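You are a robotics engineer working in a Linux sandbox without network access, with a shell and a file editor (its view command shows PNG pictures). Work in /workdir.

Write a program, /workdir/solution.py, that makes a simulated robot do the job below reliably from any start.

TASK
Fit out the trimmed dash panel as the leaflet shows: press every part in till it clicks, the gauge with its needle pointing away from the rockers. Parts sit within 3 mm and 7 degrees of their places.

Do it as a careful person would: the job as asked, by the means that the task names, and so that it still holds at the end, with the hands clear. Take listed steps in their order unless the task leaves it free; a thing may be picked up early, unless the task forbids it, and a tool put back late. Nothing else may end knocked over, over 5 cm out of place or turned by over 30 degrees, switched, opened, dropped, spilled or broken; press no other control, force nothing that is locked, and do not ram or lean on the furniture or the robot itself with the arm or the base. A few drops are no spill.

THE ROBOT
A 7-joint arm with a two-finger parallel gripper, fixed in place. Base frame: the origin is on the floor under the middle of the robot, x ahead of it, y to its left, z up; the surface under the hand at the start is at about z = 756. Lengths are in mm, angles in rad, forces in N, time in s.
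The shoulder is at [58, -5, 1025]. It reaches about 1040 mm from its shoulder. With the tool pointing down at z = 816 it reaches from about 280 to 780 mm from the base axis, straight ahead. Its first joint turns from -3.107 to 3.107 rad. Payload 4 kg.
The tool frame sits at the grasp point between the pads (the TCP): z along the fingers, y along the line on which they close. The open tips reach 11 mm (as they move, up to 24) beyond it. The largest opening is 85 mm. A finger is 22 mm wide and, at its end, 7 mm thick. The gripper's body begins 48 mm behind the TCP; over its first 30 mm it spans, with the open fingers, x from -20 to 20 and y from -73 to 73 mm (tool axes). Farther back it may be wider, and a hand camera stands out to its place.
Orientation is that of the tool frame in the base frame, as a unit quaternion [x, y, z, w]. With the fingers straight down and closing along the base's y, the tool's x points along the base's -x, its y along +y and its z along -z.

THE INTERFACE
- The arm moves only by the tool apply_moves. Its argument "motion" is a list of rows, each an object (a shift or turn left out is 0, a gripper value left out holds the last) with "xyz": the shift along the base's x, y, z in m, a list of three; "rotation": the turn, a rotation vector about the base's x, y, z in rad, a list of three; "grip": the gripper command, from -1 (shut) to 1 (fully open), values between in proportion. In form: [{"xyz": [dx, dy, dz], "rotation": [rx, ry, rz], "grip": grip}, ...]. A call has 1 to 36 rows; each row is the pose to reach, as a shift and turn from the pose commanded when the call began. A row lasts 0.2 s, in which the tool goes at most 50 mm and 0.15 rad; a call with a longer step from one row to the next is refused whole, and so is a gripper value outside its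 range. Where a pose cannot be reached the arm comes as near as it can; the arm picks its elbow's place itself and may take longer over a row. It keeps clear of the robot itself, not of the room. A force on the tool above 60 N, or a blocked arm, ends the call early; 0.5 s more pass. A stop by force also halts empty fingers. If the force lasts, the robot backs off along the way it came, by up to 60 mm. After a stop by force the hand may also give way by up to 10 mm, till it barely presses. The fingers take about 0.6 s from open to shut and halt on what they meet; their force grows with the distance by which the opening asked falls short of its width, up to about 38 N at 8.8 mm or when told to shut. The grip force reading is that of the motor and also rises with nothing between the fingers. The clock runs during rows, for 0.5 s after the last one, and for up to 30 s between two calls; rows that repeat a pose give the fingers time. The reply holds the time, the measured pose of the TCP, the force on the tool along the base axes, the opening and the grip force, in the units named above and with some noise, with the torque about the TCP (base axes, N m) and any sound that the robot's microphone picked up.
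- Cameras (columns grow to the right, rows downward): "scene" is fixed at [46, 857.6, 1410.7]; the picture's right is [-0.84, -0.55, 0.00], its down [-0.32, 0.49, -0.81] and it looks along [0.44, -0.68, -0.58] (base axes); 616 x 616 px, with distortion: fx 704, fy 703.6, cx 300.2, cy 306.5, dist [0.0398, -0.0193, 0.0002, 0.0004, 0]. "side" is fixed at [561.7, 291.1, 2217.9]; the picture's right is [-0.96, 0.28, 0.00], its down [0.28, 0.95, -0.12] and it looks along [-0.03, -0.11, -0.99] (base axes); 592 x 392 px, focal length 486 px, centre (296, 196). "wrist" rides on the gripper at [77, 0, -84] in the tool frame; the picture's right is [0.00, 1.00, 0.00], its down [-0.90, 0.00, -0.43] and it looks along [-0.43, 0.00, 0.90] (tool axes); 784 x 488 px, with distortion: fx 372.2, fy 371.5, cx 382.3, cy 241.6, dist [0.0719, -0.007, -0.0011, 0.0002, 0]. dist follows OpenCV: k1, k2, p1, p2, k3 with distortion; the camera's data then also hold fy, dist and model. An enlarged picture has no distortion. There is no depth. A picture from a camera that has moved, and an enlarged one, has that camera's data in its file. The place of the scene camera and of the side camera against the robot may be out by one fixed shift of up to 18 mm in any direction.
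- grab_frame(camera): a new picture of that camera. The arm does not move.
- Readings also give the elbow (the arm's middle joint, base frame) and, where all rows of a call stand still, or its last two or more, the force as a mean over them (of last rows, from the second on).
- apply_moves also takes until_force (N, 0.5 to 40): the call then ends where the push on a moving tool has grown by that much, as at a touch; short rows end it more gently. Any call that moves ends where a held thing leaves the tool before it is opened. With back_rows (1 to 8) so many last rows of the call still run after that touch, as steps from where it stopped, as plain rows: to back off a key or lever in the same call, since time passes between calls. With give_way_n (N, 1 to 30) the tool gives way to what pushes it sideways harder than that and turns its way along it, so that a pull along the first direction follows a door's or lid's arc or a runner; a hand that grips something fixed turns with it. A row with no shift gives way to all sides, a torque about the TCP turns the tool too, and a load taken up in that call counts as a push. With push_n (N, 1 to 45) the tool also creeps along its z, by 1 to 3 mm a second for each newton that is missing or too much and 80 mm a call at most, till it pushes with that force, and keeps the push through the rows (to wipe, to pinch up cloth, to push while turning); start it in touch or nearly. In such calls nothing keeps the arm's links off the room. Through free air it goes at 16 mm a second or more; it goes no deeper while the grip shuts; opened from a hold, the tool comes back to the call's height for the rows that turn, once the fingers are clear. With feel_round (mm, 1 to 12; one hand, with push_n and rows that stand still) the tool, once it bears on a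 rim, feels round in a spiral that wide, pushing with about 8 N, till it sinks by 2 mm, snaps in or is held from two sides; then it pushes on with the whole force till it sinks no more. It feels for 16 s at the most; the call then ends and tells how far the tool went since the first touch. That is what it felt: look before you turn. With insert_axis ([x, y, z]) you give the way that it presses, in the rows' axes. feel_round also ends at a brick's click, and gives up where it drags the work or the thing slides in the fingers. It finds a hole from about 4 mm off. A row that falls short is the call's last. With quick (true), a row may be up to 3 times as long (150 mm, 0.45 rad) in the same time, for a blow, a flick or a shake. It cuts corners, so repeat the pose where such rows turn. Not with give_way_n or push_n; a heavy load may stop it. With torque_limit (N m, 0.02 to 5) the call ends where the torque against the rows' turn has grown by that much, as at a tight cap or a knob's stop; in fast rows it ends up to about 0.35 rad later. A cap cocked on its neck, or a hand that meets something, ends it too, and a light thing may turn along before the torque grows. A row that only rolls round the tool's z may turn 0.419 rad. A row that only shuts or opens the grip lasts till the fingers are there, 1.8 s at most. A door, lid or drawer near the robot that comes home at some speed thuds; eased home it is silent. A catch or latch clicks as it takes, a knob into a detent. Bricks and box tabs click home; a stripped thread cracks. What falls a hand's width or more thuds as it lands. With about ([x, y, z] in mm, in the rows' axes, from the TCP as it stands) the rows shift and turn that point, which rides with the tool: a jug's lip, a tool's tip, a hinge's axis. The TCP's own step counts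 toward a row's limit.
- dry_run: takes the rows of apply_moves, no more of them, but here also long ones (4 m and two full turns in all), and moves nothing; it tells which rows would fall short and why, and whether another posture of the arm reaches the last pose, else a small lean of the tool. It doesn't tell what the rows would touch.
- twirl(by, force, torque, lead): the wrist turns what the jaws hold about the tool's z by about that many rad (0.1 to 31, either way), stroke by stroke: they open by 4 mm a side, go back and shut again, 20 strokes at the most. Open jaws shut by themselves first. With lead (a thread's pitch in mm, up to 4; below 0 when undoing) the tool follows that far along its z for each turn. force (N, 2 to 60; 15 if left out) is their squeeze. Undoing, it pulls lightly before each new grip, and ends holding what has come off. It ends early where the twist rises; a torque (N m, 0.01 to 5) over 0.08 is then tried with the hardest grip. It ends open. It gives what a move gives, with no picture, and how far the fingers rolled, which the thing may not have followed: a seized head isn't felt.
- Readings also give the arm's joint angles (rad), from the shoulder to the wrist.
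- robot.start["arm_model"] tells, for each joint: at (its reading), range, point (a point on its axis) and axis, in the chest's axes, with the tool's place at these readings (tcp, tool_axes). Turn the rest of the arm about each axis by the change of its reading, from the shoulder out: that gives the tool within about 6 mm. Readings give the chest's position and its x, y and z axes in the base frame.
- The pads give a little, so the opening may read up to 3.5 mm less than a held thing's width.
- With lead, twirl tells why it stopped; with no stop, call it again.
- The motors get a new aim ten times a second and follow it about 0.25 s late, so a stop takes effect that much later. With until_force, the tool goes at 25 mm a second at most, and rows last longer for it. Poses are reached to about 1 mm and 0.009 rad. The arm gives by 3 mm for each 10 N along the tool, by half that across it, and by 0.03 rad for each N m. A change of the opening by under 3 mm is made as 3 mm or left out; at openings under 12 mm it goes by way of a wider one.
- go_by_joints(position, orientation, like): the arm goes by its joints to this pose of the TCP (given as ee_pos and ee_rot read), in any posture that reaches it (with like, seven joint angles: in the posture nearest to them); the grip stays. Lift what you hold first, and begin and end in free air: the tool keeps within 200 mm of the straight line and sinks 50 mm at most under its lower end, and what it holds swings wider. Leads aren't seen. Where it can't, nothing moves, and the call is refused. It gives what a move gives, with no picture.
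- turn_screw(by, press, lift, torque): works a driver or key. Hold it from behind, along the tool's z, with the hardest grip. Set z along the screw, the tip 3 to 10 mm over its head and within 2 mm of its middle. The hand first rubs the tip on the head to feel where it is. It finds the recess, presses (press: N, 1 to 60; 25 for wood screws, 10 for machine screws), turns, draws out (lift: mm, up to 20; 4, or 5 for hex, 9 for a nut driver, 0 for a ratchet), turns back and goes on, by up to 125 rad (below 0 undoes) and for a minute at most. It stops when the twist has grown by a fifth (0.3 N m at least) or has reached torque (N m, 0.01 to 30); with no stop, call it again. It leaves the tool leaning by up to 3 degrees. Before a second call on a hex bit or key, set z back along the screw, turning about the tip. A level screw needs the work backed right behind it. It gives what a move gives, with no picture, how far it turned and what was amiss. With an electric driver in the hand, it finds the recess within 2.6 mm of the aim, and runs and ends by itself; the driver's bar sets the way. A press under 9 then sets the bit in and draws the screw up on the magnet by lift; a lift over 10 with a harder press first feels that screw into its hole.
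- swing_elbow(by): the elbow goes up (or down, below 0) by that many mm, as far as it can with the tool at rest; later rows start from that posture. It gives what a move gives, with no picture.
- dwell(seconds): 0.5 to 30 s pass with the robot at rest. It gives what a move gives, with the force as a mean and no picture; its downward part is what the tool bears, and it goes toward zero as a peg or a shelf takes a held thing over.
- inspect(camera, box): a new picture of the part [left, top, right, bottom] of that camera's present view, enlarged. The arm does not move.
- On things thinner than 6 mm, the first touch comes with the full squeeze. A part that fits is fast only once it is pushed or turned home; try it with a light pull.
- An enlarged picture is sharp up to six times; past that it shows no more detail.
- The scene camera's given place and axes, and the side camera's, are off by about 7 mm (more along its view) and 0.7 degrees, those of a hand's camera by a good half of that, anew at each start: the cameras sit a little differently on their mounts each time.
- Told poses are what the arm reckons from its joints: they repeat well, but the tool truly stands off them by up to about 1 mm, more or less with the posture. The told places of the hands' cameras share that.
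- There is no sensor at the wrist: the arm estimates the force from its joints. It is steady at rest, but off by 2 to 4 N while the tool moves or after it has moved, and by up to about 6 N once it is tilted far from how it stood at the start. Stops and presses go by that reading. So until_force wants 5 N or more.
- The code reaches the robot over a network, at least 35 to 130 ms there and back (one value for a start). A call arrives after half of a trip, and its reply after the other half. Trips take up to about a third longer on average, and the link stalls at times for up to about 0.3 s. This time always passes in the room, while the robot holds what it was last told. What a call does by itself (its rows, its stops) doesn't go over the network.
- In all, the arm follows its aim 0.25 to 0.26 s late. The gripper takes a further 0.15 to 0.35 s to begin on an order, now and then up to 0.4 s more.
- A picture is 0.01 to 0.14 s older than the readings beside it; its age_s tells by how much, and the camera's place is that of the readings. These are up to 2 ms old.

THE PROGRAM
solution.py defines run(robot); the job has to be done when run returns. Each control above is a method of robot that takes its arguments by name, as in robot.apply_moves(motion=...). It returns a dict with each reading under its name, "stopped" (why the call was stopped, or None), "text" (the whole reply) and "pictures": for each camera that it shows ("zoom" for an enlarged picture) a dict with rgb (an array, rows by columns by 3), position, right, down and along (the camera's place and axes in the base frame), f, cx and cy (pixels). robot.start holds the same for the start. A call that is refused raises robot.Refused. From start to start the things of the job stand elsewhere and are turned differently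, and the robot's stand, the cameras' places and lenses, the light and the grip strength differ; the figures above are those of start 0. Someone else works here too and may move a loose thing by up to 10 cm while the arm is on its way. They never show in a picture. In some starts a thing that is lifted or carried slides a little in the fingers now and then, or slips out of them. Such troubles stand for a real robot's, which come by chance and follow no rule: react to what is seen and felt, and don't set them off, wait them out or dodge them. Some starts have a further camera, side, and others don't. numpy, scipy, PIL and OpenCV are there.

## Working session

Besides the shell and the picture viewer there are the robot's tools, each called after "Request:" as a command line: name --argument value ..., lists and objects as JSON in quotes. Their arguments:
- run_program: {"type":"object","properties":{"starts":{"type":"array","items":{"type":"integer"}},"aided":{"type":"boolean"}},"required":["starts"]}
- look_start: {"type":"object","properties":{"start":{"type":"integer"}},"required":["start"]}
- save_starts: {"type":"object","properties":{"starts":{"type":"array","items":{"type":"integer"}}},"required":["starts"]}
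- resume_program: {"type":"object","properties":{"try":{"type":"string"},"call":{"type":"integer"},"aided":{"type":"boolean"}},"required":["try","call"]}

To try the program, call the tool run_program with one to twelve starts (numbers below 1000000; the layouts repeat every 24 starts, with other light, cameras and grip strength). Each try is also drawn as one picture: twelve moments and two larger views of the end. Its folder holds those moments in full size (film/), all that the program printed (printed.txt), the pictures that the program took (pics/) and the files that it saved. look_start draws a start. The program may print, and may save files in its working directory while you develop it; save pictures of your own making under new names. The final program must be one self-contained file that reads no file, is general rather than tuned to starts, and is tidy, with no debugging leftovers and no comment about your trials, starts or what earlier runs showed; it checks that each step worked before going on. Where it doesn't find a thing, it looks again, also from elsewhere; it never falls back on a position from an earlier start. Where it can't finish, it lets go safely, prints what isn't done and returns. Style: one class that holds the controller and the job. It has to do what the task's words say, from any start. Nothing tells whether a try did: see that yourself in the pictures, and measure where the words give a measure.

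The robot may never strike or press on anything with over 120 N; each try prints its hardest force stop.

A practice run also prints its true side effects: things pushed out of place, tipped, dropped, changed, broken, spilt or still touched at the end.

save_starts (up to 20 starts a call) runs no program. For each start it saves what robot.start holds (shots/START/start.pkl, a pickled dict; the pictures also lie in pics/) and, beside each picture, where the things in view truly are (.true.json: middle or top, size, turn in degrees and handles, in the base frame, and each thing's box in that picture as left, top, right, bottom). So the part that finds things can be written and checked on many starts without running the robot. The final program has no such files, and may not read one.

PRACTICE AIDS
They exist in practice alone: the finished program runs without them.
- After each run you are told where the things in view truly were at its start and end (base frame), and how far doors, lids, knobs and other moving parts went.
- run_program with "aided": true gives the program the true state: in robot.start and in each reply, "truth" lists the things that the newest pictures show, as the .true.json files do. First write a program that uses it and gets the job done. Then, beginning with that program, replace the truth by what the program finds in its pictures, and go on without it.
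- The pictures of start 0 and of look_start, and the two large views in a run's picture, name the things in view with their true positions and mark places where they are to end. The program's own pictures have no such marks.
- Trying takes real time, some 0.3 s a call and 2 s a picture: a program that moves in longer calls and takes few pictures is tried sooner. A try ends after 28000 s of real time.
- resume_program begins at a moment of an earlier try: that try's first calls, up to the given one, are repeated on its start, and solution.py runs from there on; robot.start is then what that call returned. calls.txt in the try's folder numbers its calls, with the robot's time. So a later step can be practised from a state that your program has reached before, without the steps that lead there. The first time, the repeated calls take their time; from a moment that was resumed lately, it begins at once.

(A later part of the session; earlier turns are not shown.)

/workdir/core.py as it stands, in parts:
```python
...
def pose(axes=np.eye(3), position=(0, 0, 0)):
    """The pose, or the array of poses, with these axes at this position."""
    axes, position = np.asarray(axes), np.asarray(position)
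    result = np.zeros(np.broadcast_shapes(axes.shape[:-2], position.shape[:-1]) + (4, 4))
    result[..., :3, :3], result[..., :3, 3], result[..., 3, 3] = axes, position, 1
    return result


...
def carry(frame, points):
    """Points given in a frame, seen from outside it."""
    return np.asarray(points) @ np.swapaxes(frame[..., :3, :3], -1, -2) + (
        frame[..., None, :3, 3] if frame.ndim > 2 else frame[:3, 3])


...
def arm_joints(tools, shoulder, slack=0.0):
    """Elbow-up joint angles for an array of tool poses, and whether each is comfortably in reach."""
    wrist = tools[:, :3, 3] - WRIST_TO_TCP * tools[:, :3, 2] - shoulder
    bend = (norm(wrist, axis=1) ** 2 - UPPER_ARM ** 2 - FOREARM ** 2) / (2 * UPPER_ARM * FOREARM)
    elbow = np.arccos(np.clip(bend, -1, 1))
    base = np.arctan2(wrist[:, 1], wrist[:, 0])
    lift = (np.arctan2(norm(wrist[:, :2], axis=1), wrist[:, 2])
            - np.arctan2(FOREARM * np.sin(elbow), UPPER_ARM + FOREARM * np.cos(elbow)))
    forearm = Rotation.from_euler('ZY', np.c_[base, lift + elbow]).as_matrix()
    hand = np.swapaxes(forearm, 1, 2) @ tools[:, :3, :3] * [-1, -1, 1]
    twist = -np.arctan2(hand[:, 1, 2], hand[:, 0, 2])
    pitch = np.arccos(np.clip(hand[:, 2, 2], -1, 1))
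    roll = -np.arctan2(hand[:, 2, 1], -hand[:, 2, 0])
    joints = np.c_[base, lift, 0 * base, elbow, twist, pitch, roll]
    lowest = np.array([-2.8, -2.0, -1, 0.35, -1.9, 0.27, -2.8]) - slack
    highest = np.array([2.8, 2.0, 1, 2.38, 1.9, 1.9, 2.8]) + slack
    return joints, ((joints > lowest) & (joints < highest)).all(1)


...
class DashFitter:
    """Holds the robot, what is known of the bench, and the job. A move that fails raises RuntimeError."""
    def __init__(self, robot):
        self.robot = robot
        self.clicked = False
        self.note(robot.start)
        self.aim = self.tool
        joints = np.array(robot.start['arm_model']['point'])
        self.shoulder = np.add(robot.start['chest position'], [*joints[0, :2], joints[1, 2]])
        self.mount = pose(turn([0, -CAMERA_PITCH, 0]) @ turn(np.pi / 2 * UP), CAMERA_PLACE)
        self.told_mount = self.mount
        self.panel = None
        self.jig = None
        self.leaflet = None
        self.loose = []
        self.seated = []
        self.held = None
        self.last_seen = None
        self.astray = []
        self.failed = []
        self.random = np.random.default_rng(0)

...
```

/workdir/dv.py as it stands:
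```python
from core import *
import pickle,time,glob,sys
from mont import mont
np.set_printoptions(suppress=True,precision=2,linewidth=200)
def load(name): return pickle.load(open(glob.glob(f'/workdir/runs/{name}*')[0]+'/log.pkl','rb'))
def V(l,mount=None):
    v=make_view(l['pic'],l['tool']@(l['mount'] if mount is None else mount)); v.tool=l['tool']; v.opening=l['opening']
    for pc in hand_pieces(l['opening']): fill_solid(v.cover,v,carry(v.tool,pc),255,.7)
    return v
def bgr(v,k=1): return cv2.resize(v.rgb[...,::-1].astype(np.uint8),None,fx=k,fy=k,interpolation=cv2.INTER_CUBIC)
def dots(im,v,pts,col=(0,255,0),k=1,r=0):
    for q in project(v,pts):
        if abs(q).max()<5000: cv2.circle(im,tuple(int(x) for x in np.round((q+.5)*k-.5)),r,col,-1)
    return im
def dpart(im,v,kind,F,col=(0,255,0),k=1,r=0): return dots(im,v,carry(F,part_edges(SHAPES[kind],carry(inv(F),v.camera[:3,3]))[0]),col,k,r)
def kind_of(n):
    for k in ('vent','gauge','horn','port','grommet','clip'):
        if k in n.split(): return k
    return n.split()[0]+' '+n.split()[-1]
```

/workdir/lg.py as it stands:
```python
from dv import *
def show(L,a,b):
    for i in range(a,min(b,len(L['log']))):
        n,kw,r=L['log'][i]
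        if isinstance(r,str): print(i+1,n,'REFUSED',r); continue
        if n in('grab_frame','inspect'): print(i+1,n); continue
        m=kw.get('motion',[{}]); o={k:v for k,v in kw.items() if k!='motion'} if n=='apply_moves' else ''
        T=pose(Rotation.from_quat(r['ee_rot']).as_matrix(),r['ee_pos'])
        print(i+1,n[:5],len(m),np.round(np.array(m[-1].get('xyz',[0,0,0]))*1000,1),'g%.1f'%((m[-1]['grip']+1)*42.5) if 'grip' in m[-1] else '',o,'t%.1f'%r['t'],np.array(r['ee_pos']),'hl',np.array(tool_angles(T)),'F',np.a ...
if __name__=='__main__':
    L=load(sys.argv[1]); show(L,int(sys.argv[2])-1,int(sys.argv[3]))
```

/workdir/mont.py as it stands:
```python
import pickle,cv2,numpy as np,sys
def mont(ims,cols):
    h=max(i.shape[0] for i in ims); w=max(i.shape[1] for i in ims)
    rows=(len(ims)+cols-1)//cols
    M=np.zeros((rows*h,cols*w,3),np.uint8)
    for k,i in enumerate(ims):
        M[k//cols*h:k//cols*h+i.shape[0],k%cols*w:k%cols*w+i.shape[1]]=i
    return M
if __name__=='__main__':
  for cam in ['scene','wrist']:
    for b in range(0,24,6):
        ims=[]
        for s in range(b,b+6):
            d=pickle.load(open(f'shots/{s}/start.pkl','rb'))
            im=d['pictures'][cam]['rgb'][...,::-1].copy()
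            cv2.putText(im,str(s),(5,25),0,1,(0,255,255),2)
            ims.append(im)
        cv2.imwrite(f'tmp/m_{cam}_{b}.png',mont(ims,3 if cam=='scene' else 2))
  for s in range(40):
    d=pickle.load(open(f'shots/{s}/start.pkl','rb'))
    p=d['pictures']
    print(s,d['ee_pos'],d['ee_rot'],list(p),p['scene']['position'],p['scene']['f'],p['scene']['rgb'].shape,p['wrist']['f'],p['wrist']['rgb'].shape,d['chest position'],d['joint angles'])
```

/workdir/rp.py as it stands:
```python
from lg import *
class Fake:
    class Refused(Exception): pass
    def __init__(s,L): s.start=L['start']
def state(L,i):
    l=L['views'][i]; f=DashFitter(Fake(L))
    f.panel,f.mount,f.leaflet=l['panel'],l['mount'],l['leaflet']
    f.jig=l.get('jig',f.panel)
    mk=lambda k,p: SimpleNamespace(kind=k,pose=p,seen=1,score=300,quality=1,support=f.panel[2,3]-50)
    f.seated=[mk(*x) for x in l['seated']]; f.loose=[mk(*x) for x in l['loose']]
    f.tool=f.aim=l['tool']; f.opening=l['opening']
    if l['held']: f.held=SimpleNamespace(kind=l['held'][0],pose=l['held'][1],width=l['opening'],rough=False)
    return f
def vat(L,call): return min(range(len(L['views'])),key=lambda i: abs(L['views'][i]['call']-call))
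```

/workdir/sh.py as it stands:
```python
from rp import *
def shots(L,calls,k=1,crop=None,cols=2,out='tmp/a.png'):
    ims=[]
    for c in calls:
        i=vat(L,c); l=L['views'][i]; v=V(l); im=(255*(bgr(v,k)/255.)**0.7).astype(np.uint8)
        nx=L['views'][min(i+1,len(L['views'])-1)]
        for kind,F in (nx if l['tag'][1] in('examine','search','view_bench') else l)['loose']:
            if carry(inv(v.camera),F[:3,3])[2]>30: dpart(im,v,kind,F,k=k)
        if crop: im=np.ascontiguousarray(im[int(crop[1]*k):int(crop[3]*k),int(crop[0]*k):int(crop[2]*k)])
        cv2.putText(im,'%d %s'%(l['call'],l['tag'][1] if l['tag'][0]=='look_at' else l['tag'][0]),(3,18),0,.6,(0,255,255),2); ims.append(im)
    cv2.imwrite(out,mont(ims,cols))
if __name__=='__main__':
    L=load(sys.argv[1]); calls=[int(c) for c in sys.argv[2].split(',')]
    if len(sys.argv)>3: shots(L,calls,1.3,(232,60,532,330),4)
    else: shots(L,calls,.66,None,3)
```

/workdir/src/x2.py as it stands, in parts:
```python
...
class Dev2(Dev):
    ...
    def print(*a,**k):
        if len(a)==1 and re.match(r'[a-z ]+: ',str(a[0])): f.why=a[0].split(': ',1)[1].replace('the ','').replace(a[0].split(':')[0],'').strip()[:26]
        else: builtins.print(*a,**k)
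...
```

Request:
run_program --starts '[12,14,15,16,17,18]' --aided true

```text
start 12: the program ran to its end; ended at 565 s after 341 calls; force stops 0; side effects: none; picture: runs/018_start12/film.png
truly, at the start (base frame, mm): round air vent middle [414.0, 614.0, 754.0], turned -112.0 degrees; round air vent middle [357.0, 802.0, 754.0], turned -50.0 degrees; round gauge middle [808.0, 12.0, 755.0], turned 11.0 degrees; orange horn button middle [464.0, 129.0, 754.0], turned 116.0 degrees; white accessory port middle [749.0, 174.0, 753.0], turned -156.0 degrees; cable grommet middle [157.0, 437.0, 749.0], turned 65.0 degrees; cable grommet middle [130.0, 690.0, 749.0], turned -50.0 degrees; white push clip middle [268.0, 546.0, 751.0], turned 159.0 degrees; white push clip middle [199.0, 612.0, 751.0], turned 61.0 degrees; white push clip middle [305.0, 253.0, 751.0], turned -38.0 degrees; white push clip middle [68.0, 566.0, 751.0], turned 72.0 degrees; red pilot lens middle [703.0, 268.0, 753.0], turned 147.0 degrees; red rocker middle [634.0, 179.0, 755.0], turned -5.0 degrees; yellow pilot lens middle [575.0, 13.0, 753.0], turned -19.0 degrees; yellow rocker middle [388.0, 239.0, 755.0], turned 97.0 degrees; green pilot lens middle [670.0, 215.0, 753.0], turned -109.0 degrees
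truly, at the end (base frame, mm): round air vent middle [589.0, 310.0, 786.0], turned 78.0 degrees; round air vent middle [451.0, 448.0, 786.0], turned -40.0 degrees; round gauge middle [523.0, 383.0, 784.0], turned -43.0 degrees; orange horn button middle [464.0, 129.0, 754.0], turned 116.0 degrees; white accessory port middle [751.0, 173.0, 753.0], turned -155.0 degrees; cable grommet middle [157.0, 437.0, 749.0], turned 65.0 degrees; cable grommet middle [130.0, 690.0, 749.0], turned -50.0 degrees; white push clip middle [268.0, 546.0, 751.0], turned 159.0 degrees; white push clip middle [199.0, 612.0, 751.0], turned 61.0 degrees; white push clip middle [305.0, 253.0, 751.0], turned -38.0 degrees; white push clip middle [68.0, 566.0, 751.0], turned 72.0 degrees; red pilot lens middle [446.0, 385.0, 789.0], turned 144.0 degrees; red rocker middle [631.0, 168.0, 755.0], turned -26.0 degrees; yellow pilot lens middle [494.0, 261.0, 766.0], turned -46.0 degrees; yellow rocker middle [388.0, 239.0, 755.0], turned 97.0 degrees; green pilot lens middle [756.0, 254.0, 748.0], turned -169.0 degrees
> vent #42 83s x0.91 DROP R#52[dropped] H- S x0.70!-1.0 R#64[must be grasped anew] DOWN#65 H- S x0.92 snap@21
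> gauge #94 52s x0.65 DROP R#104[dropped] H- S x0.67 H0.66/2 snap@23
> yellow lens #147 324s x0.62 DROP R#157[dropped] H- S S S S S S x0.33!-1.0 x0.48!-1.0P x0.41!-1.0 R#183[fingers did not close on] H- S x0.37!-1.0 x0.47!-1.0P x0.34!-1.0 S S S x0.68horn S S S S S S S S S S S S S S S S S S S S S S x0.49!-1.0P R#255[fingers met something besi] H- S x0.41!-1.0 x0.40!-1.0 x0.38!-1.0 S S S x0.69horn S S S S S S S S S S S S S S S S S S S S S S S S S S S S S S S S S
Stopped, as no yellow lens was found.
Not fitted: yellow lens, green lens, blue lens, red rocker, yellow rocker, green rocker, blue rocker, horn, port, grommet, grommet, clip, clip, clip, clip.
cpu 69.0 calls 341 t 564.7 feels 0

start 14: the program ran to its end; ended at 1114 s after 598 calls; force stops 0; side effects: none; picture: runs/018_start14/film.png
truly, at the start (base frame, mm): round air vent middle [337.0, 672.0, 754.0], turned 20.0 degrees; round air vent middle [102.0, 760.0, 754.0], turned 178.0 degrees; round gauge middle [331.0, 231.0, 755.0], turned -54.0 degrees; orange horn button middle [767.0, 300.0, 754.0], turned 104.0 degrees; white accessory port middle [548.0, 149.0, 753.0], turned 17.0 degrees; cable grommet middle [456.0, 532.0, 749.0], turned -155.0 degrees; cable grommet middle [178.0, 596.0, 749.0], turned 8.0 degrees; white push clip middle [-35.0, 704.0, 751.0], turned 127.0 degrees; white push clip middle [127.0, 403.0, 751.0], turned -64.0 degrees; white push clip middle [216.0, 515.0, 751.0], turned -89.0 degrees; white push clip middle [206.0, 470.0, 751.0], turned 19.0 degrees; red pilot lens middle [217.0, 297.0, 753.0], turned 166.0 degrees; red rocker middle [755.0, 169.0, 755.0], turned -156.0 degrees; yellow pilot lens middle [682.0, 27.0, 753.0], turned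 -118.0 degrees; yellow rocker middle [618.0, 295.0, 755.0], turned -152.0 degrees; green pilot lens middle [683.0, 100.0, 753.0], turned -150.0 degrees
truly, at the end (base frame, mm): round air vent middle [483.0, 344.0, 786.0], turned 167.0 degrees; round air vent middle [344.0, 482.0, 786.0], turned 179.0 degrees; round gauge middle [417.0, 417.0, 784.0], turned -46.0 degrees; orange horn button middle [767.0, 300.0, 754.0], turned 104.0 degrees; white accessory port middle [548.0, 149.0, 753.0], turned 17.0 degrees; cable grommet middle [459.0, 532.0, 749.0], turned -161.0 degrees; cable grommet middle [178.0, 596.0, 749.0], turned 8.0 degrees; white push clip middle [-35.0, 704.0, 751.0], turned 127.0 degrees; white push clip middle [127.0, 403.0, 751.0], turned -64.0 degrees; white push clip middle [216.0, 515.0, 751.0], turned -89.0 degrees; white push clip middle [206.0, 470.0, 751.0], turned 19.0 degrees; red pilot lens middle [340.0, 420.0, 789.0], turned 165.0 degrees; red rocker middle [749.0, 366.0, 760.0], turned 158.0 degrees; yellow pilot lens middle [366.0, 393.0, 789.0], turned -82.0 degrees; yellow rocker middle [618.0, 295.0, 755.0], turned -152.0 degrees; green pilot lens middle [393.0, 366.0, 789.0], turned -149.0 degrees
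> vent #42 443s x0.90 DROP R#52[dropped] H- S x0.33!0.3 x0.31!-0.2 x0.30!0.3 x0.31!0.0 S S S S S S S S S S S S S S S S S S S x0.49 x0.31!-0.1 S S S S S S S S S S x0.83!0.9P R#133[fingers met something besi] H- S x0.35!0.3 x0.39!0.1 x0.31!-0.1 x0.35!-0.1 S S S S S S S x0.84!0.9P R#167[fingers met something besi] H- S x0.36!-0.2 x0.36!0.1 x0.28!-0.2 x0.32!0.3 S S S S S S S x0.83!0.9P PINCHl0.0,w0.0,b11.8 R#202[must be grasped anew] DOWN#203 H- S x0.90 snap@22
> gauge #230 80s x0.79 DROP R#240[dropped] H- S S S S x- S S S x0.62^ H0.64/-0 snap@22
> yellow lens #298 47s x0.58 DROP R#308[dropped] H- S x0.66^ snap@19
> red rocker #369 380s x0.76 DROP R#379[dropped] H- S x0.89grommet x- x0.87grommet S S S S S x0.67!-1.0 R#407[fingers did not close on] H- S x0.56!-1.0 R#421[fingers did not close on] H- S x0.54!-1.0P x0.50!-1.0 R#432[is no longer where it was] H- S x0.55!-1.0P R#441[is no longer where it was] H- S x0.55!-1.0P x0.53!-1.0 R#452[is no longer where it was] H- S x0.46!-1.0 x0.52!-1.0 R#463[is no longer where it was] H- S x0.48!-1.0 x0.54!-1.0 R#474[is no longer where it was] H- S x0.44!-1.0 x0.55!-1.0 R#485[is no longer where it was] H- S x0.56!-1.0P R#494[is no longer where it was] H- S x0.48!-1.0 x0.55!-1.0 R#505[is no longer where it was] H- S x0.46!-1.0 x0.52!-1.0 R#516[is no longer where it was] H- S x0.57!-1.0P R#525[is no longer where it was] H- S x0.58!-1.0P R#534[is no longer where it was] H- S x0.57!-1.0P R#543[is no longer where it was] H- S x0.48!-1.0 x0.53!-1.0 R#554[is no longer where it was] H- S x0.47!-1.0 x0.53!-1.0 R#565[is no longer where it was] H- S x0.58!-1.0P R#574[is no longer where it was] H- S x0.55!-1.0P x0.54!-1.0 R#585[is no longer where it was] H- S x0.55!-1.0P x0.54!-1.0 R#596[is no longer where it was]
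Stopped, as the red rocker could not be fitted.
Not fitted: red rocker, yellow rocker, green rocker, blue rocker, horn, port, grommet, grommet, clip, clip, clip, clip.
cpu 170.8 calls 598 t 1113.6 feels 1

start 15: the program ran to its end; ended at 356 s after 187 calls; force stops 0; side effects: none; picture: runs/018_start15/film.png
truly, at the start (base frame, mm): round air vent middle [157.0, 718.0, 754.0], turned -63.0 degrees; round air vent middle [228.0, 810.0, 754.0], turned -129.0 degrees; round gauge middle [605.0, 316.0, 755.0], turned 135.0 degrees; orange horn button middle [360.0, 244.0, 754.0], turned -105.0 degrees; white accessory port middle [648.0, 75.0, 753.0], turned 8.0 degrees; cable grommet middle [159.0, 607.0, 749.0], turned -7.0 degrees; cable grommet middle [208.0, 363.0, 749.0], turned -143.0 degrees; white push clip middle [158.0, 494.0, 751.0], turned 148.0 degrees; white push clip middle [118.0, 461.0, 751.0], turned 62.0 degrees; white push clip middle [224.0, 642.0, 751.0], turned 73.0 degrees; white push clip middle [278.0, 685.0, 751.0], turned 125.0 degrees; red pilot lens middle [401.0, 183.0, 753.0], turned -7.0 degrees; red rocker middle [626.0, 171.0, 755.0], turned 87.0 degrees; yellow pilot lens middle [423.0, 223.0, 753.0], turned 62.0 degrees; yellow rocker middle [269.0, 352.0, 755.0], turned -15.0 degrees; green pilot lens middle [644.0, 223.0, 753.0], turned 29.0 degrees
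truly, at the end (base frame, mm): round air vent middle [483.0, 416.0, 786.0], turned -33.0 degrees; round air vent middle [345.0, 554.0, 786.0], turned -129.0 degrees; round gauge middle [472.0, 437.0, 816.0], turned -99.0 degrees; orange horn button middle [360.0, 244.0, 754.0], turned -105.0 degrees; white accessory port middle [648.0, 75.0, 753.0], turned 8.0 degrees; cable grommet middle [159.0, 607.0, 749.0], turned -7.0 degrees; cable grommet middle [208.0, 363.0, 749.0], turned -143.0 degrees; white push clip middle [158.0, 494.0, 751.0], turned 148.0 degrees; white push clip middle [118.0, 461.0, 751.0], turned 62.0 degrees; white push clip middle [116.0, 694.0, 747.0], turned -128.0 degrees; white push clip middle [278.0, 685.0, 751.0], turned 125.0 degrees; red pilot lens middle [401.0, 183.0, 753.0], turned -7.0 degrees; red rocker middle [626.0, 171.0, 755.0], turned 87.0 degrees; yellow pilot lens middle [423.0, 223.0, 753.0], turned 62.0 degrees; yellow rocker middle [269.0, 352.0, 755.0], turned -15.0 degrees; green pilot lens middle [644.0, 223.0, 753.0], turned 29.0 degrees
> vent #41 93s x0.93 DROP R#51[dropped] H- S x0.82!-1.0 R#63[must be grasped anew] DOWN#64 H- S x0.82!0.3 snap@22
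> gauge #93 178s x0.67 DROP R#103[dropped] H- S S S S x- S S S S S S S S S S S S S S S S S S S x- S S S S S S x- S S S S S S S S
Stopped, as no gauge was found.
Not fitted: gauge, red lens, yellow lens, green lens, blue lens, red rocker, yellow rocker, green rocker, blue rocker, horn, port, grommet, grommet, clip, clip, clip, clip.
cpu 45.5 calls 187 t 355.4 feels 0

start 16: the program ran to its end; ended at 1014 s after 602 calls; force stops 0; side effects: dp grommet1 on the floor; picture: runs/018_start16/film.png
truly, at the start (base frame, mm): round air vent middle [685.0, 462.0, 754.0], turned -129.0 degrees; round air vent middle [599.0, 371.0, 754.0], turned -179.0 degrees; round gauge middle [576.0, -315.0, 755.0], turned -96.0 degrees; orange horn button middle [421.0, -207.0, 754.0], turned -178.0 degrees; white accessory port middle [758.0, -339.0, 753.0], turned -55.0 degrees; cable grommet middle [412.0, 534.0, 749.0], turned 175.0 degrees; cable grommet middle [414.0, 452.0, 749.0], turned 53.0 degrees; white push clip middle [599.0, 445.0, 751.0], turned -5.0 degrees; white push clip middle [440.0, 237.0, 751.0], turned -177.0 degrees; white push clip middle [849.0, 447.0, 751.0], turned 46.0 degrees; white push clip middle [441.0, 324.0, 751.0], turned 20.0 degrees; red pilot lens middle [443.0, 131.0, 753.0], turned -39.0 degrees; red rocker middle [446.0, 3.0, 755.0], turned -1.0 degrees; yellow pilot lens middle [761.0, -114.0, 753.0], turned -155.0 degrees; yellow rocker middle [556.0, -93.0, 755.0], turned -81.0 degrees; green pilot lens middle [673.0, -153.0, 753.0], turned -79.0 degrees
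truly, at the end (base frame, mm): round air vent middle [635.0, 53.0, 786.0], turned -46.0 degrees; round air vent middle [635.0, 249.0, 786.0], turned -179.0 degrees; round gauge middle [640.0, 151.0, 784.0], turned -90.0 degrees; orange horn button middle [577.0, 259.0, 789.0], turned -168.0 degrees; white accessory port middle [577.0, 43.0, 786.0], turned -4.0 degrees; cable grommet middle [532.0, 256.0, 789.0], turned 88.0 degrees; cable grommet middle [-370.0, -899.0, 9.0], turned -73.0 degrees; white push clip middle [599.0, 445.0, 751.0], turned -5.0 degrees; white push clip middle [440.0, 237.0, 751.0], turned -177.0 degrees; white push clip middle [849.0, 447.0, 751.0], turned 46.0 degrees; white push clip middle [441.0, 324.0, 751.0], turned 20.0 degrees; red pilot lens middle [587.0, 208.0, 789.0], turned -38.0 degrees; red rocker middle [537.0, 208.0, 787.0], turned -90.0 degrees; yellow pilot lens middle [587.0, 170.0, 789.0], turned -130.0 degrees; yellow rocker middle [537.0, 170.0, 787.0], turned -90.0 degrees; green pilot lens middle [587.0, 132.0, 789.0], turned -28.0 degrees
> vent #46 95s x0.93 DROP R#56[dropped] H- S x0.79!-1.0 R#68[must be grasped anew] DOWN#69 H- S x0.84!0.3 snap@23
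> gauge #98 131s x0.72 STOP#105[the held thing left the to] R#105[has slipped] H- S x0.73 DROP R#120[dropped] H- S x0.73!-1.0 R#133[must be grasped anew] DOWN#134 H- S x0.73!0.2 H0.68/1 snap@22
> yellow lens #185 56s x0.60 DROP R#195[dropped] H- S x0.66^ F snap@16
> red rocker #257 84s x0.79 DROP R#267[dropped] H- S x0.83!0.1 R#279[must be grasped anew] DOWN#280 H- S x0.79!0.2 snap@19
> green rocker #323 61s x0.74 DROP R#333[dropped] H- S x0.84!0.1 F snap@20
> horn #375 82s x0.71 DROP R#385[dropped] H- S x0.64!0.3 R#397[must be grasped anew] DOWN#398 H- S x0.72!0.3 snap@16
> port #425 74s x0.73 DROP R#435[dropped] H- S x0.71!0.1 R#447[must be grasped anew] DOWN#448 H- S x0.77 snap@17
> grommet #474 58s x0.83 DROP R#484[dropped] H- S x0.68!0.8^P R#506[does not stand in its hole] H0.56 snap@24
> grommet #514 146s x0.84 thud@-2 DROP R#524[dropped] H- S S S S S S S S S S S S S S S S S S S S S S S S S S S S S S S S S S S S S
Stopped, as no grommet was found.
Not fitted: grommet, clip, clip, clip, clip.
cpu 66.9 calls 602 t 1013.5 feels 3

start 17: the program ran to its end; ended at 482 s after 265 calls; force stops 0; side effects: none; picture: runs/018_start17/film.png
truly, at the start (base frame, mm): round air vent middle [405.0, 497.0, 754.0], turned 23.0 degrees; round air vent middle [252.0, 542.0, 754.0], turned -69.0 degrees; round gauge middle [474.0, 76.0, 755.0], turned 86.0 degrees; orange horn button middle [762.0, 148.0, 754.0], turned -84.0 degrees; white accessory port middle [547.0, 43.0, 753.0], turned -146.0 degrees; cable grommet middle [596.0, 390.0, 749.0], turned -43.0 degrees; cable grommet middle [425.0, 596.0, 749.0], turned 76.0 degrees; white push clip middle [407.0, 180.0, 751.0], turned 86.0 degrees; white push clip middle [456.0, 632.0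, 751.0], turned -81.0 degrees; white push clip middle [322.0, 503.0, 751.0], turned -142.0 degrees; white push clip middle [364.0, 214.0, 751.0], turned -78.0 degrees; red pilot lens middle [414.0, 116.0, 753.0], turned 74.0 degrees; red rocker middle [693.0, 14.0, 755.0], turned 87.0 degrees; yellow pilot lens middle [571.0, -3.0, 753.0], turned -92.0 degrees; yellow rocker middle [837.0, -173.0, 755.0], turned 10.0 degrees; green pilot lens middle [721.0, 108.0, 753.0], turned 112.0 degrees
truly, at the end (base frame, mm): round air vent middle [625.0, 203.0, 786.0], turned -90.0 degrees; round air vent middle [487.0, 342.0, 786.0], turned -69.0 degrees; round gauge middle [560.0, 276.0, 784.0], turned -44.0 degrees; orange horn button middle [762.0, 148.0, 754.0], turned -84.0 degrees; white accessory port middle [547.0, 43.0, 753.0], turned -146.0 degrees; cable grommet middle [596.0, 390.0, 749.0], turned -43.0 degrees; cable grommet middle [425.0, 596.0, 749.0], turned 76.0 degrees; white push clip middle [407.0, 180.0, 751.0], turned 86.0 degrees; white push clip middle [456.0, 632.0, 751.0], turned -81.0 degrees; white push clip middle [322.0, 503.0, 751.0], turned -142.0 degrees; white push clip middle [364.0, 214.0, 751.0], turned -78.0 degrees; red pilot lens middle [482.0, 279.0, 789.0], turned 74.0 degrees; red rocker middle [693.0, 14.0, 755.0], turned 87.0 degrees; yellow pilot lens middle [521.0, 147.0, 766.0], turned -148.0 degrees; yellow rocker middle [837.0, -173.0, 755.0], turned 10.0 degrees; green pilot lens middle [721.0, 108.0, 753.0], turned 112.0 degrees
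> vent #43 92s x0.85 DROP R#53[dropped] H- S x0.74!-1.0 R#65[must be grasped anew] DOWN#66 H- S x0.80!0.3 snap@22
> gauge #93 77s x0.71 DROP R#103[dropped] H- S S S S x0.71^ H0.64/0 snap@23
> yellow lens #155 195s x0.62 DROP R#165[dropped] H- S S S S S S S S S S S x- S S x- x0.60horn x0.73red rocker S S S S x0.92grommet S S S S S S S S S x- S x- S x- S S S S S x0.78grommet S S x0.61horn S x- S
Stopped, as no yellow lens was found.
Not fitted: yellow lens, green lens, blue lens, red rocker, yellow rocker, green rocker, blue rocker, horn, port, grommet, grommet, clip, clip, clip, clip.
cpu 48.1 calls 265 t 481.7 feels 0

start 18: the program ran to its end; ended at 749 s after 389 calls; force stops 0; side effects: none; picture: runs/018_start18/film.png
truly, at the start (base frame, mm): round air vent middle [587.0, 587.0, 754.0], turned 45.0 degrees; round air vent middle [617.0, 447.0, 754.0], turned 127.0 degrees; round gauge middle [462.0, -327.0, 755.0], turned -80.0 degrees; orange horn button middle [758.0, -105.0, 754.0], turned -31.0 degrees; white accessory port middle [693.0, -92.0, 753.0], turned -79.0 degrees; cable grommet middle [338.0, 197.0, 749.0], turned -165.0 degrees; cable grommet middle [426.0, 359.0, 749.0], turned 45.0 degrees; white push clip middle [503.0, 605.0, 751.0], turned -106.0 degrees; white push clip middle [292.0, 380.0, 751.0], turned -88.0 degrees; white push clip middle [350.0, 304.0, 751.0], turned -13.0 degrees; white push clip middle [412.0, 561.0, 751.0], turned -120.0 degrees; red pilot lens middle [522.0, -130.0, 753.0], turned 57.0 degrees; red rocker middle [653.0, -210.0, 755.0], turned 14.0 degrees; yellow pilot lens middle [432.0, -72.0, 753.0], turned -91.0 degrees; yellow rocker middle [457.0, -233.0, 755.0], turned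 -61.0 degrees; green pilot lens middle [550.0, -65.0, 753.0], turned 115.0 degrees
truly, at the end (base frame, mm): round air vent middle [536.0, 53.0, 786.0], turned 48.0 degrees; round air vent middle [536.0, 249.0, 786.0], turned 127.0 degrees; round gauge middle [515.0, -2.0, 806.0], turned -90.0 degrees; orange horn button middle [758.0, -105.0, 754.0], turned -31.0 degrees; white accessory port middle [693.0, -92.0, 753.0], turned -79.0 degrees; cable grommet middle [338.0, 197.0, 749.0], turned -165.0 degrees; cable grommet middle [426.0, 359.0, 749.0], turned 45.0 degrees; white push clip middle [503.0, 605.0, 751.0], turned -106.0 degrees; white push clip middle [292.0, 380.0, 751.0], turned -88.0 degrees; white push clip middle [350.0, 304.0, 751.0], turned -13.0 degrees; white push clip middle [412.0, 561.0, 751.0], turned -120.0 degrees; red pilot lens middle [522.0, -130.0, 753.0], turned 57.0 degrees; red rocker middle [653.0, -210.0, 755.0], turned 14.0 degrees; yellow pilot lens middle [432.0, -72.0, 753.0], turned -91.0 degrees; yellow rocker middle [457.0, -233.0, 755.0], turned -61.0 degrees; green pilot lens middle [550.0, -65.0, 753.0], turned 115.0 degrees
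> vent #43 53s x0.92 DROP R#53[dropped] H- S x0.91 snap@28
> gauge #78 613s x0.70 DROP R#88[dropped] H- S x0.78port x0.65blue lens x0.69blue lens S S S S S S x- S x- S S S S S S S S S S x0.61green lens R#142[arm did not get there] H- S S S S S S S x0.15 x- R#168[arm did not get there] H- S S S S S S S x0.16 x- R#194[arm did not get there] H- S S S S S S S x0.14 x- R#220[arm did not get there] H- S S S S S S S x0.15 x0.14 x- R#247[arm did not get there] H- S S S S S S S x0.15 x- R#273[arm did not get there] H- S S S S S S S x0.14 x0.17 x- x- R#302[arm did not get there] H- S S S x- x- S R#321[arm did not get there] H- R#327[arm did not get there] H- R#333[arm did not get there] H- R#339[arm did not get there] H- R#345[arm did not get there] H- R#351[arm did not get there] H- R#357[arm did not get there] H- R#363[arm did not get there] H- R#369[arm did not get there] H- R#375[arm did not get there] H- R#381[arm did not get there] H- R#387[arm did not get there]
Stopped, as the gauge could not be fitted.
Not fitted: gauge, red lens, yellow lens, green lens, blue lens, red rocker, yellow rocker, green rocker, blue rocker, horn, port, grommet, grommet, clip, clip, clip, clip.
cpu 134.9 calls 389 t 749.1 feels 0
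```

```bash
cd /workdir && cat > q4.py <<'EOF'
from dv import *
import os
for d in sorted(glob.glob('runs/0*_start*')):
    if not os.path.exists(d+'/log.pkl'): continue
    try: L=pickle.load(open(d+'/log.pkl','rb'))
    except Exception as e: continue
    if L.get('panel') is None: continue
    log=L['log']; n=0; ev=[]; held=False
    for i,(nm,kw,r) in enumerate(log):
        if isinstance(r,str) or 'gripper_width' not in r: continue
        g=[m.get('grip') for m in kw.get('motion',[])]
        if g and g[-1]==-1 and len(g)==1 and r['gripper_width']>8: held=True; n+=1; t0=r['t']; i0=i; w=r['gripper_width']; continue
        if held and g and g[-1] is not None and g[-1]>-1: held=False
        if held and r['gripper_width']<w-5:
            held=False; p=carry(inv(L['panel']),r['ee_pos']); ev.append('#%d w%.0f +%d calls %.1fs at %s'%(i+1,w,i-i0,r['t']-t0,np.round(p)))
    if n: print(d[5:],'grasps',n,*ev,sep=' | ')
EOF
python q4.py
```

```text
Traceback (most recent call last):
  File "/workdir/q4.py", line 7, in <module>
    if L.get('panel') is None: continue
       ^^^^^
AttributeError: 'list' object has no attribute 'get'
```

```bash
cd /workdir && sed -i "s/if L.get('panel') is None/if not isinstance(L,dict) or L.get('panel') is None/" q4.py && python q4.py
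```

```text
011_start0 | grasps | 23
012_start1 | grasps | 20
012_start2 | grasps | 19
012_start3 | grasps | 5
012_start4 | grasps | 18 | #167 w36 +1 calls 1.6s at [228. -62.  38.] | #180 w36 +2 calls 2.5s at [175. -60.  62.]
012_start5 | grasps | 19
012_start6 | grasps | 19
012_start7 | grasps | 19
012_start8 | grasps | 20 | #169 w36 +2 calls 2.6s at [13. 73. 77.]
013_start0 | grasps | 19
013_start2 | grasps | 15 | #281 w27 +2 calls 2.8s at [-333.  -55.   40.]
013_start3 | grasps | 21
013_start4 | grasps | 20
013_start6 | grasps | 19
014_start10 | grasps | 5
014_start9 | grasps | 11
016_start10 | grasps | 12
016_start9 | grasps | 4
017_start11 | grasps | 33 | #400 w30 +1 calls 1.4s at [271.  -4.  26.]
017_start12 | grasps | 11
017_start13 | grasps | 39 | #185 w36 +4 calls 5.3s at [302.   5.  28.] | #428 w29 +4 calls 3.4s at [325.  -4.  49.]
017_start14 | grasps | 33
018_start12 | grasps | 8
018_start14 | grasps | 14
018_start15 | grasps | 5
018_start16 | grasps | 29 | #105 w51 +1 calls 1.4s at [465. -21.  33.]
018_start17 | grasps | 8
018_start18 | grasps | 4
```

```bash
cd /workdir && cat > q5.py <<'EOF'
from sh import *
ims=[]
for run,cs in [a.split(':') for a in sys.argv[1:]]:
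    L=load(run); shots(L,[int(c) for c in cs.split(',')],.66,None,3,'tmp/c.png'); ims.append(cv2.imread('tmp/c.png'))
cv2.imwrite('tmp/a.png',np.vstack(ims))
EOF
python q5.py 018_start15:108,110,116 018_start18:93,95,97 018_start14:59,61,129 018_start14:402,404,430; python lg.py 018_start18 136 146 | cut -c1-220;  python lg.py 018_start18 321 330 | cut -c1-220
```

```text
136 apply 12 [-162.6  328.7    0. ] g85.0 {} t259.9 [ 494.3  111.3 1021.3] hl [1.21 0.3 ] F [-1.2 -0.2 -1.8] w 84.8 0.1  
137 grab_frame
138 apply 14 [   0.6 -150.3 -183.8] g85.0 {} t265.2 [494.7 -39.7 837.5] hl [-0.04  0.  ] F [-1.4  1.2 -2.7] w 84.8 0.1  
139 grab_frame
140 apply 16 [150.3 484.  183.8] g85.0 {} t269.1 [605.2 313.8 972.5] hl [0.81 0.22] F [-1.2 -0.3 -3.2] w 84.8 0.0  
141 apply 6 [ 40.1 130.9  48.3] g85.0 {} t269.9 [605.7 314.3 973. ] hl [0.81 0.22] F [-0.1 -0.6 -3.5] w 84.8 0.1  
142 apply 6 [ 39.6 130.4  47.8] g85.0 {} t270.8 [606.6 314.8 973.9] hl [0.81 0.23] F [-0.1 -0.4 -3.2] w 84.8 0.0  
143 apply 3 [ 0.  0. 30.]  {} t271.7 [608.2 313.3 984.5] hl [0.81 0.23] F [-1.9  0.  -3.8] w 84.8 0.1  
144 apply 8 [ -90.4 -176.9 -149.4] g85.0 {} t273.9 [517.5 135.2 835.1] hl [0.3 0. ] F [-0.9  1.5 -1.4] w 84.8 0.0  
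145 apply 2 [-1.3  2.7 19.4] g85.0 {} t274.9 [517.1 139.1 854.1] hl [0.3 0. ] F [-1.1  0.9 -2.4] w 84.8 0.1  
146 grab_frame
321 apply 10 [ -98.8  234.8 -119.8] g85.0 {} t668.5 [434.9 177.7 919.5] hl [-1.06  0.43] F [-1.7  1.2 -2.5] w 84.8 0.1  
322 apply 3 [ 0.  0. 30.]  {} t669.7 [435.3 177.7 949.6] hl [-1.06  0.43] F [-1.1  1.  -1.9] w 84.8 0.1  
323 apply 15 [ 81.3 -39.8 -95. ] g85.0 {} t673.3 [516.4 138.3 854.1] hl [0.31 0.  ] F [-0.8  1.9 -0.6] w 84.8 0.0  
324 grab_frame
325 apply 9 [-94.  240.9  80.9] g85.0 {} t675.7 [449.5 309.9 912.4] hl [0.68 0.07] F [-0.5 -0.7 -2. ] w 84.8 0.1  
326 apply 4 [-27.3  68.9  23. ] g85.0 {} t676.5 [450.  310.8 912.4] hl [0.68 0.07] F [-0.6 -0.4 -1.8] w 84.8 0.1  
327 apply 4 [-27.8  68.   23. ] g85.0 {} t677.3 [449.9 310.7 913.3] hl [0.68 0.07] F [-0.5 -0.4 -2. ] w 84.8 0.0  
328 apply 3 [ 0.  0. 30.]  {} t678.5 [449.3 310.9 943.1] hl [0.68 0.07] F [-0.2  1.2 -2.9] w 84.8 0.1  
329 apply 7 [  66.3 -172.8  -88.8] g85.0 {} t680.5 [516.4 138.  853.5] hl [0.31 0.  ] F [-1.   2.5 -0.1] w 84.8 0.0  
330 grab_frame
```

View /workdir/tmp/a.png

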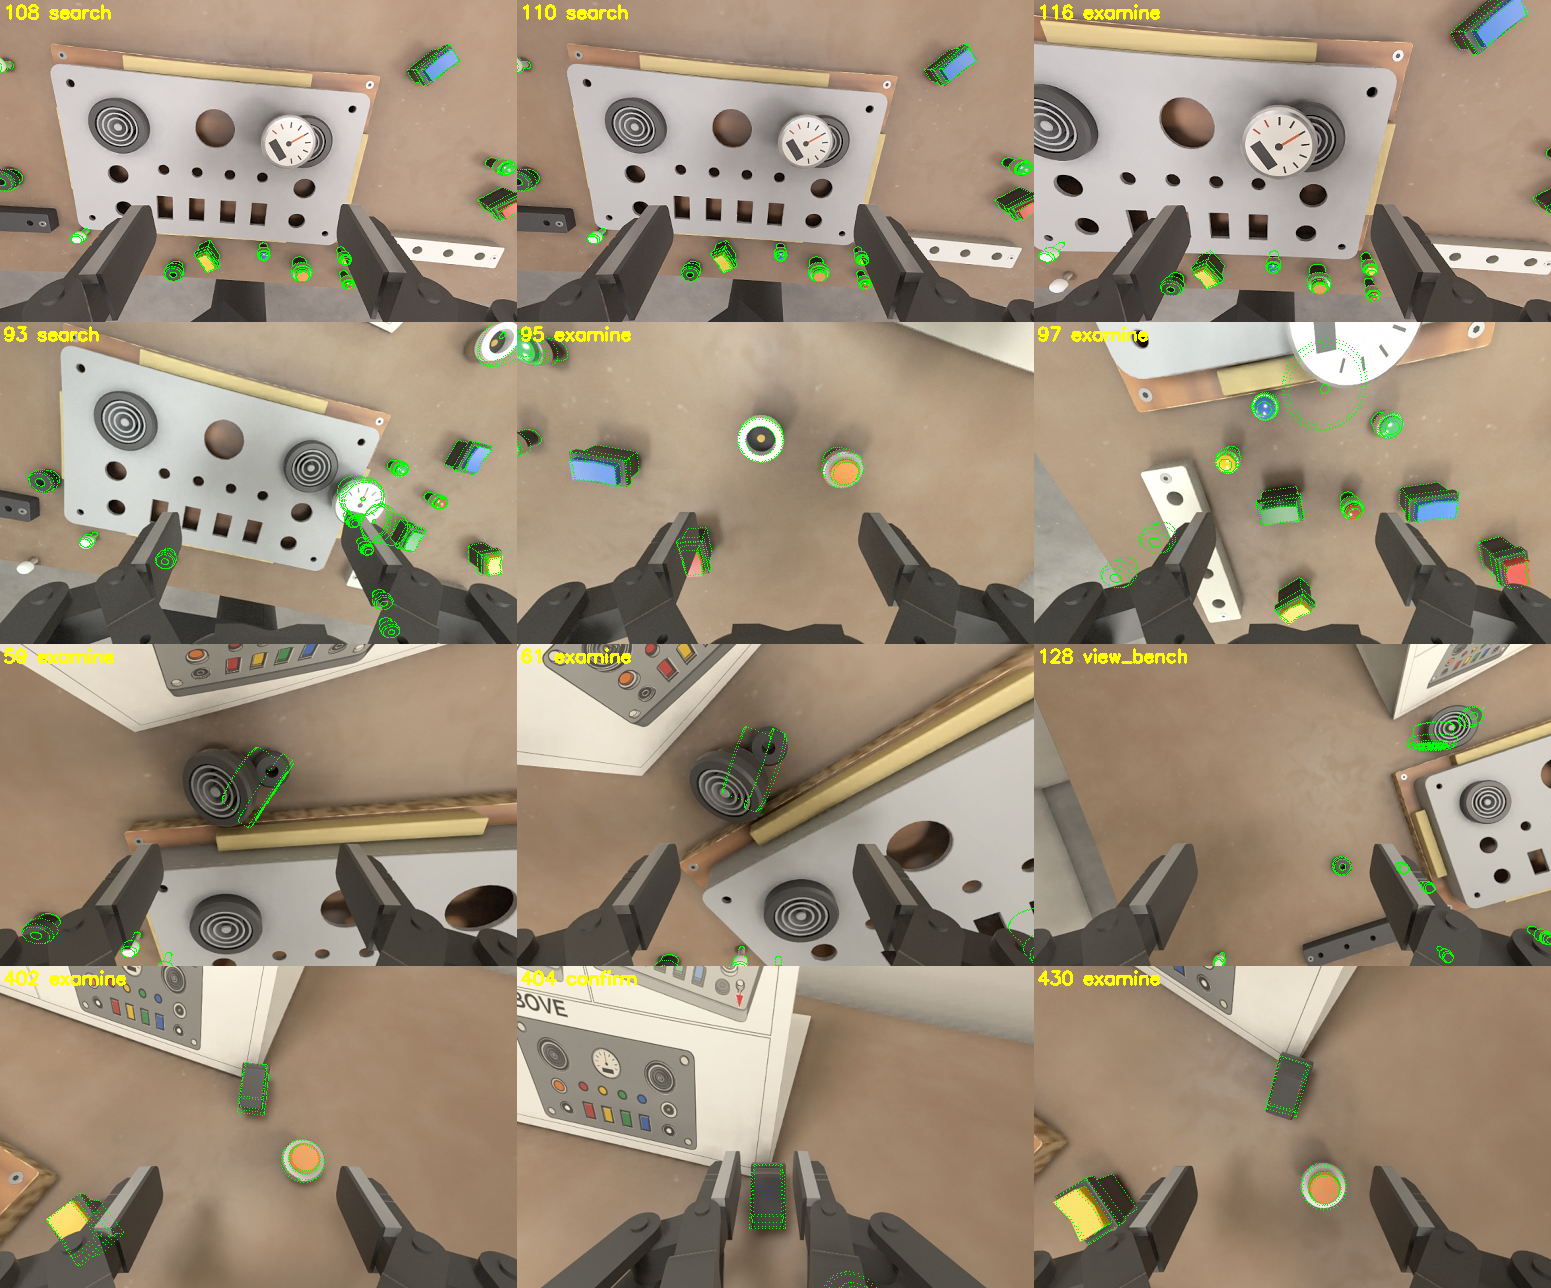

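```bash
cd /workdir && cat > q6.py <<'EOF'
from rp import *
L=load(sys.argv[1]); f=DashFitter(Fake(L)); print(np.array(L['start']['arm_model']['range']).T)
for i in range(int(sys.argv[2])-1,int(sys.argv[3])):
    n,kw,r=L['log'][i]
    if 'ee_pos' not in r or n=='grab_frame': continue
    T=pose(Rotation.from_quat(r['ee_rot']).as_matrix(),r['ee_pos'])
    print(i+1,np.array(r['joint angles']),arm_joints(T[None],f.shoulder)[0][0],np.array(r['elbow']), r['text'][:150].replace('\n',' ') if len(sys.argv)>4 else '')
EOF
python q6.py 018_start18 104 146; python q6.py 018_start18 140 141 t;python q6.py 018_start18 319 329
```

```text
[[-3.05 -2.2  -3.05  0.03 -3.05 -2.04 -3.05]
 [ 3.05  2.2   3.05  2.53  3.05  2.04  3.05]]
104 [ 0.53  0.48  0.78  1.66 -0.25  1.13 -1.38] [ 0.01  0.41  0.    1.64  0.11  1.11 -1.73] [ 236.2   93.9 1395. ] 
106 [ 0.05  0.02  0.74  1.98 -0.25  0.94  0.83] [-0.67  0.03 -0.    1.96 -0.23  0.93  0.79] [  71.1   -6.  1445.3] 
108 [ 0.01  0.56  0.66  1.32 -0.53  1.14  0.71] [-0.37  0.51 -0.    1.31 -0.12  1.05  0.42] [ 285.2   -3.9 1381. ] 
110 [ 1.06  0.14  0.72  1.86  0.01  0.88 -0.35] [ 0.43  0.13  0.    1.85  0.16  0.89 -0.51] [  98.1   53.1 1440.8] 
112 [ 0.58  0.87  1.09  1.72 -0.87  1.11 -1.96] [-0.05  0.64 -0.    1.7  -0.01  0.81 -2.7 ] [ 337.   170.8 1290.8] 
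114 [ 0.87  0.98  0.54  0.45 -0.32  1.5  -0.45] [ 0.76  0.97  0.    0.43  0.16  1.5  -0.57] [ 290.1  264.1 1257.9] 
116 [ 2.1   1.08  0.96  1.85 -0.26  0.44 -1.29] [ 1.51  0.85  0.    1.83  1.13  0.8  -2.47] [-122.1  325.9 1218.9] 
118 [ 1.56  0.64  0.84  1.25 -0.25  1.23 -0.81] [ 1.12  0.55  0.    1.23  0.29  1.24 -1.19] [  70.1  255.  1358.9] 
120 [ 1.33  0.96  0.73  0.58 -0.31  1.42 -0.77] [ 1.15  0.93  0.    0.56  0.33  1.42 -0.98] [ 151.   336.8 1261. ] 
122 [ 0.96  1.08  0.72  0.47 -0.34  1.16 -0.52] [ 0.82  1.06  0.    0.45  0.38  1.16 -0.71] [ 279.8  302.  1219.1] 
124 [ 0.74  0.5   0.7   1.42 -0.32  1.04 -0.01] [ 0.31  0.45  0.    1.4   0.1   1.   -0.34] [ 216.9  132.9 1392. ] 
126 [-0.23  0.85  0.54  0.78 -0.63  1.26  0.65] [-0.42  0.83 -0.    0.77 -0.17  1.18  0.46] [ 369.1  -79.  1300. ] 
128 [-0.4   0.44  0.61  1.49 -0.54  1.15  1.14] [-0.8   0.41 -0.    1.47 -0.25  1.06  0.91] [ 225.9  -78.2 1403.9] 
130 [ 0.44 -0.19 -0.25  2.15  0.17  0.95 -0.77] [ 0.76 -0.19  0.    2.15  0.25  0.97 -0.87] [ -11.   -39.9 1438.1] 
132 [ 1.57 -0.91  1.48  1.57  0.64  1.51  1.14] [-0.76  0.36 -0.    1.55 -0.29  1.36  2.04] [  70.9 -328.8 1288.1] 
134 [ 2.34 -1.09  1.76  0.62  0.84  1.78  1.3 ] [-0.49  0.89 -0.    0.6  -0.3   1.69  1.67] [ 327.  -257.  1224.1] 
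136 [ 2.27 -0.72  1.57  1.71  0.6   1.19  0.44] [ 0.06  0.26  0.    1.68 -0.31  1.09  1.27] [ 245.  -201.1 1344.8] 
138 [ 2.44 -0.73  2.28  1.87  0.71  0.89 -0.55] [-0.09  0.56 -0.    1.84 -0.    0.73  0.05] [ 282.  -165.2 1343.1] 
140 [ 3.06 -1.06  1.66  1.19  1.13  1.47 -0.3 ] [ 0.49  0.67  0.    1.16 -0.08  1.11  0.35] [ 423.9  -17.1 1235. ] 
141 [ 3.06 -1.07  1.65  1.19  1.15  1.48 -0.31] [ 0.49  0.67  0.    1.16 -0.08  1.11  0.35] [ 426.1  -17.  1231.9] 
142 [ 3.06 -1.07  1.64  1.19  1.15  1.47 -0.31] [ 0.49  0.66  0.    1.17 -0.08  1.09  0.35] [ 426.1  -18.1 1232.8] 
143 [ 3.06 -1.06  1.64  1.17  1.14  1.49 -0.29] [ 0.48  0.66  0.    1.14 -0.08  1.12  0.35] [ 423.1  -17.1 1236.9] 
144 [ 2.7  -1.1   1.79  1.73  1.12  1.3  -0.87] [ 0.28  0.64  0.    1.7  -0.01  0.8   0.02] [ 401.1 -147.9 1221.9] 
145 [ 2.7  -1.07  1.77  1.71  1.09  1.33 -0.86] [0.3  0.61 0.   1.68 0.   0.85 0.  ] [ 395.8 -143.  1234. ] 
[[-3.05 -2.2  -3.05  0.03 -3.05 -2.04 -3.05]
 [ 3.05  2.2   3.05  2.53  3.05  2.04  3.05]]
140 [ 3.06 -1.06  1.66  1.19  1.13  1.47 -0.3 ] [ 0.49  0.67  0.    1.16 -0.08  1.11  0.35] [ 423.9  -17.1 1235. ] t: 269.1 ee_pos: [605.2, 313.8, 972.5] ee_rot: [0.914, 0.392, 0.1, -0.045] contact_force: [-1.2, -0.3, -3.2] ft_torque: [0.16, -0.28, 0.05] gripper_wi
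141 [ 3.06 -1.07  1.65  1.19  1.15  1.48 -0.31] [ 0.49  0.67  0.    1.16 -0.08  1.11  0.35] [ 426.1  -17.  1231.9] t: 269.9 ee_pos: [605.7, 314.3, 973.0] ee_rot: [0.914, 0.391, 0.101, -0.044] contact_force: [-0.1, -0.6, -3.5] ft_torque: [0.36, -0.07, -0.1] gripper_
[[-3.05 -2.2  -3.05  0.03 -3.05 -2.04 -3.05]
 [ 3.05  2.2   3.05  2.53  3.05  2.04  3.05]]
319 [ 3.06 -1.    1.64  1.85  1.2   1.77 -2.75] [ 0.76  0.45  0.    1.82  0.5   1.03 -2.11] [ 410.   -15.8 1257.7] 
320 [ 3.06 -1.    1.64  1.84  1.2   1.77 -2.75] [ 0.75  0.45  0.    1.82  0.5   1.03 -2.1 ] [ 410.   -15.8 1257.7] 
321 [ 3.06 -1.    1.63  1.85  1.2   1.76 -2.75] [ 0.75  0.45  0.    1.83  0.5   1.02 -2.11] [ 409.9  -16.9 1259.2] 
322 [ 3.05 -0.87  1.68  1.81  1.11  1.71 -2.66] [ 0.75  0.4   0.    1.78  0.48  1.1  -2.06] [ 378.2  -17.  1300.2] 
323 [ 2.7  -1.32  1.46  1.71  1.31  1.64 -0.98] [ 0.29  0.61  0.    1.68 -0.    0.85  0.02] [ 432. -164. 1135.] 
325 [ 3.06 -1.07  1.6   1.64  1.13  1.46 -0.86] [ 0.67  0.52  0.    1.61 -0.    0.93  0.01] [ 425.1  -19.  1234. ] 
326 [ 3.06 -1.08  1.59  1.64  1.13  1.48 -0.87] [ 0.67  0.52  0.    1.61 -0.01  0.93  0.01] [ 426.9  -18.  1230. ] 
327 [ 3.06 -1.07  1.59  1.64  1.13  1.48 -0.86] [ 0.67  0.52  0.    1.61 -0.    0.94  0.01] [ 427.   -18.  1231.1] 
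328 [ 3.06 -1.03  1.56  1.59  1.09  1.52 -0.83] [ 0.67  0.49  0.    1.57 -0.    1.02  0.01] [ 418.   -18.1 1246. ] 
329 [ 2.69 -1.15  1.67  1.71  1.16  1.42 -0.91] [0.3  0.61 0.   1.68 0.   0.85 0.01] [ 408.1 -154.  1203.9] 
```

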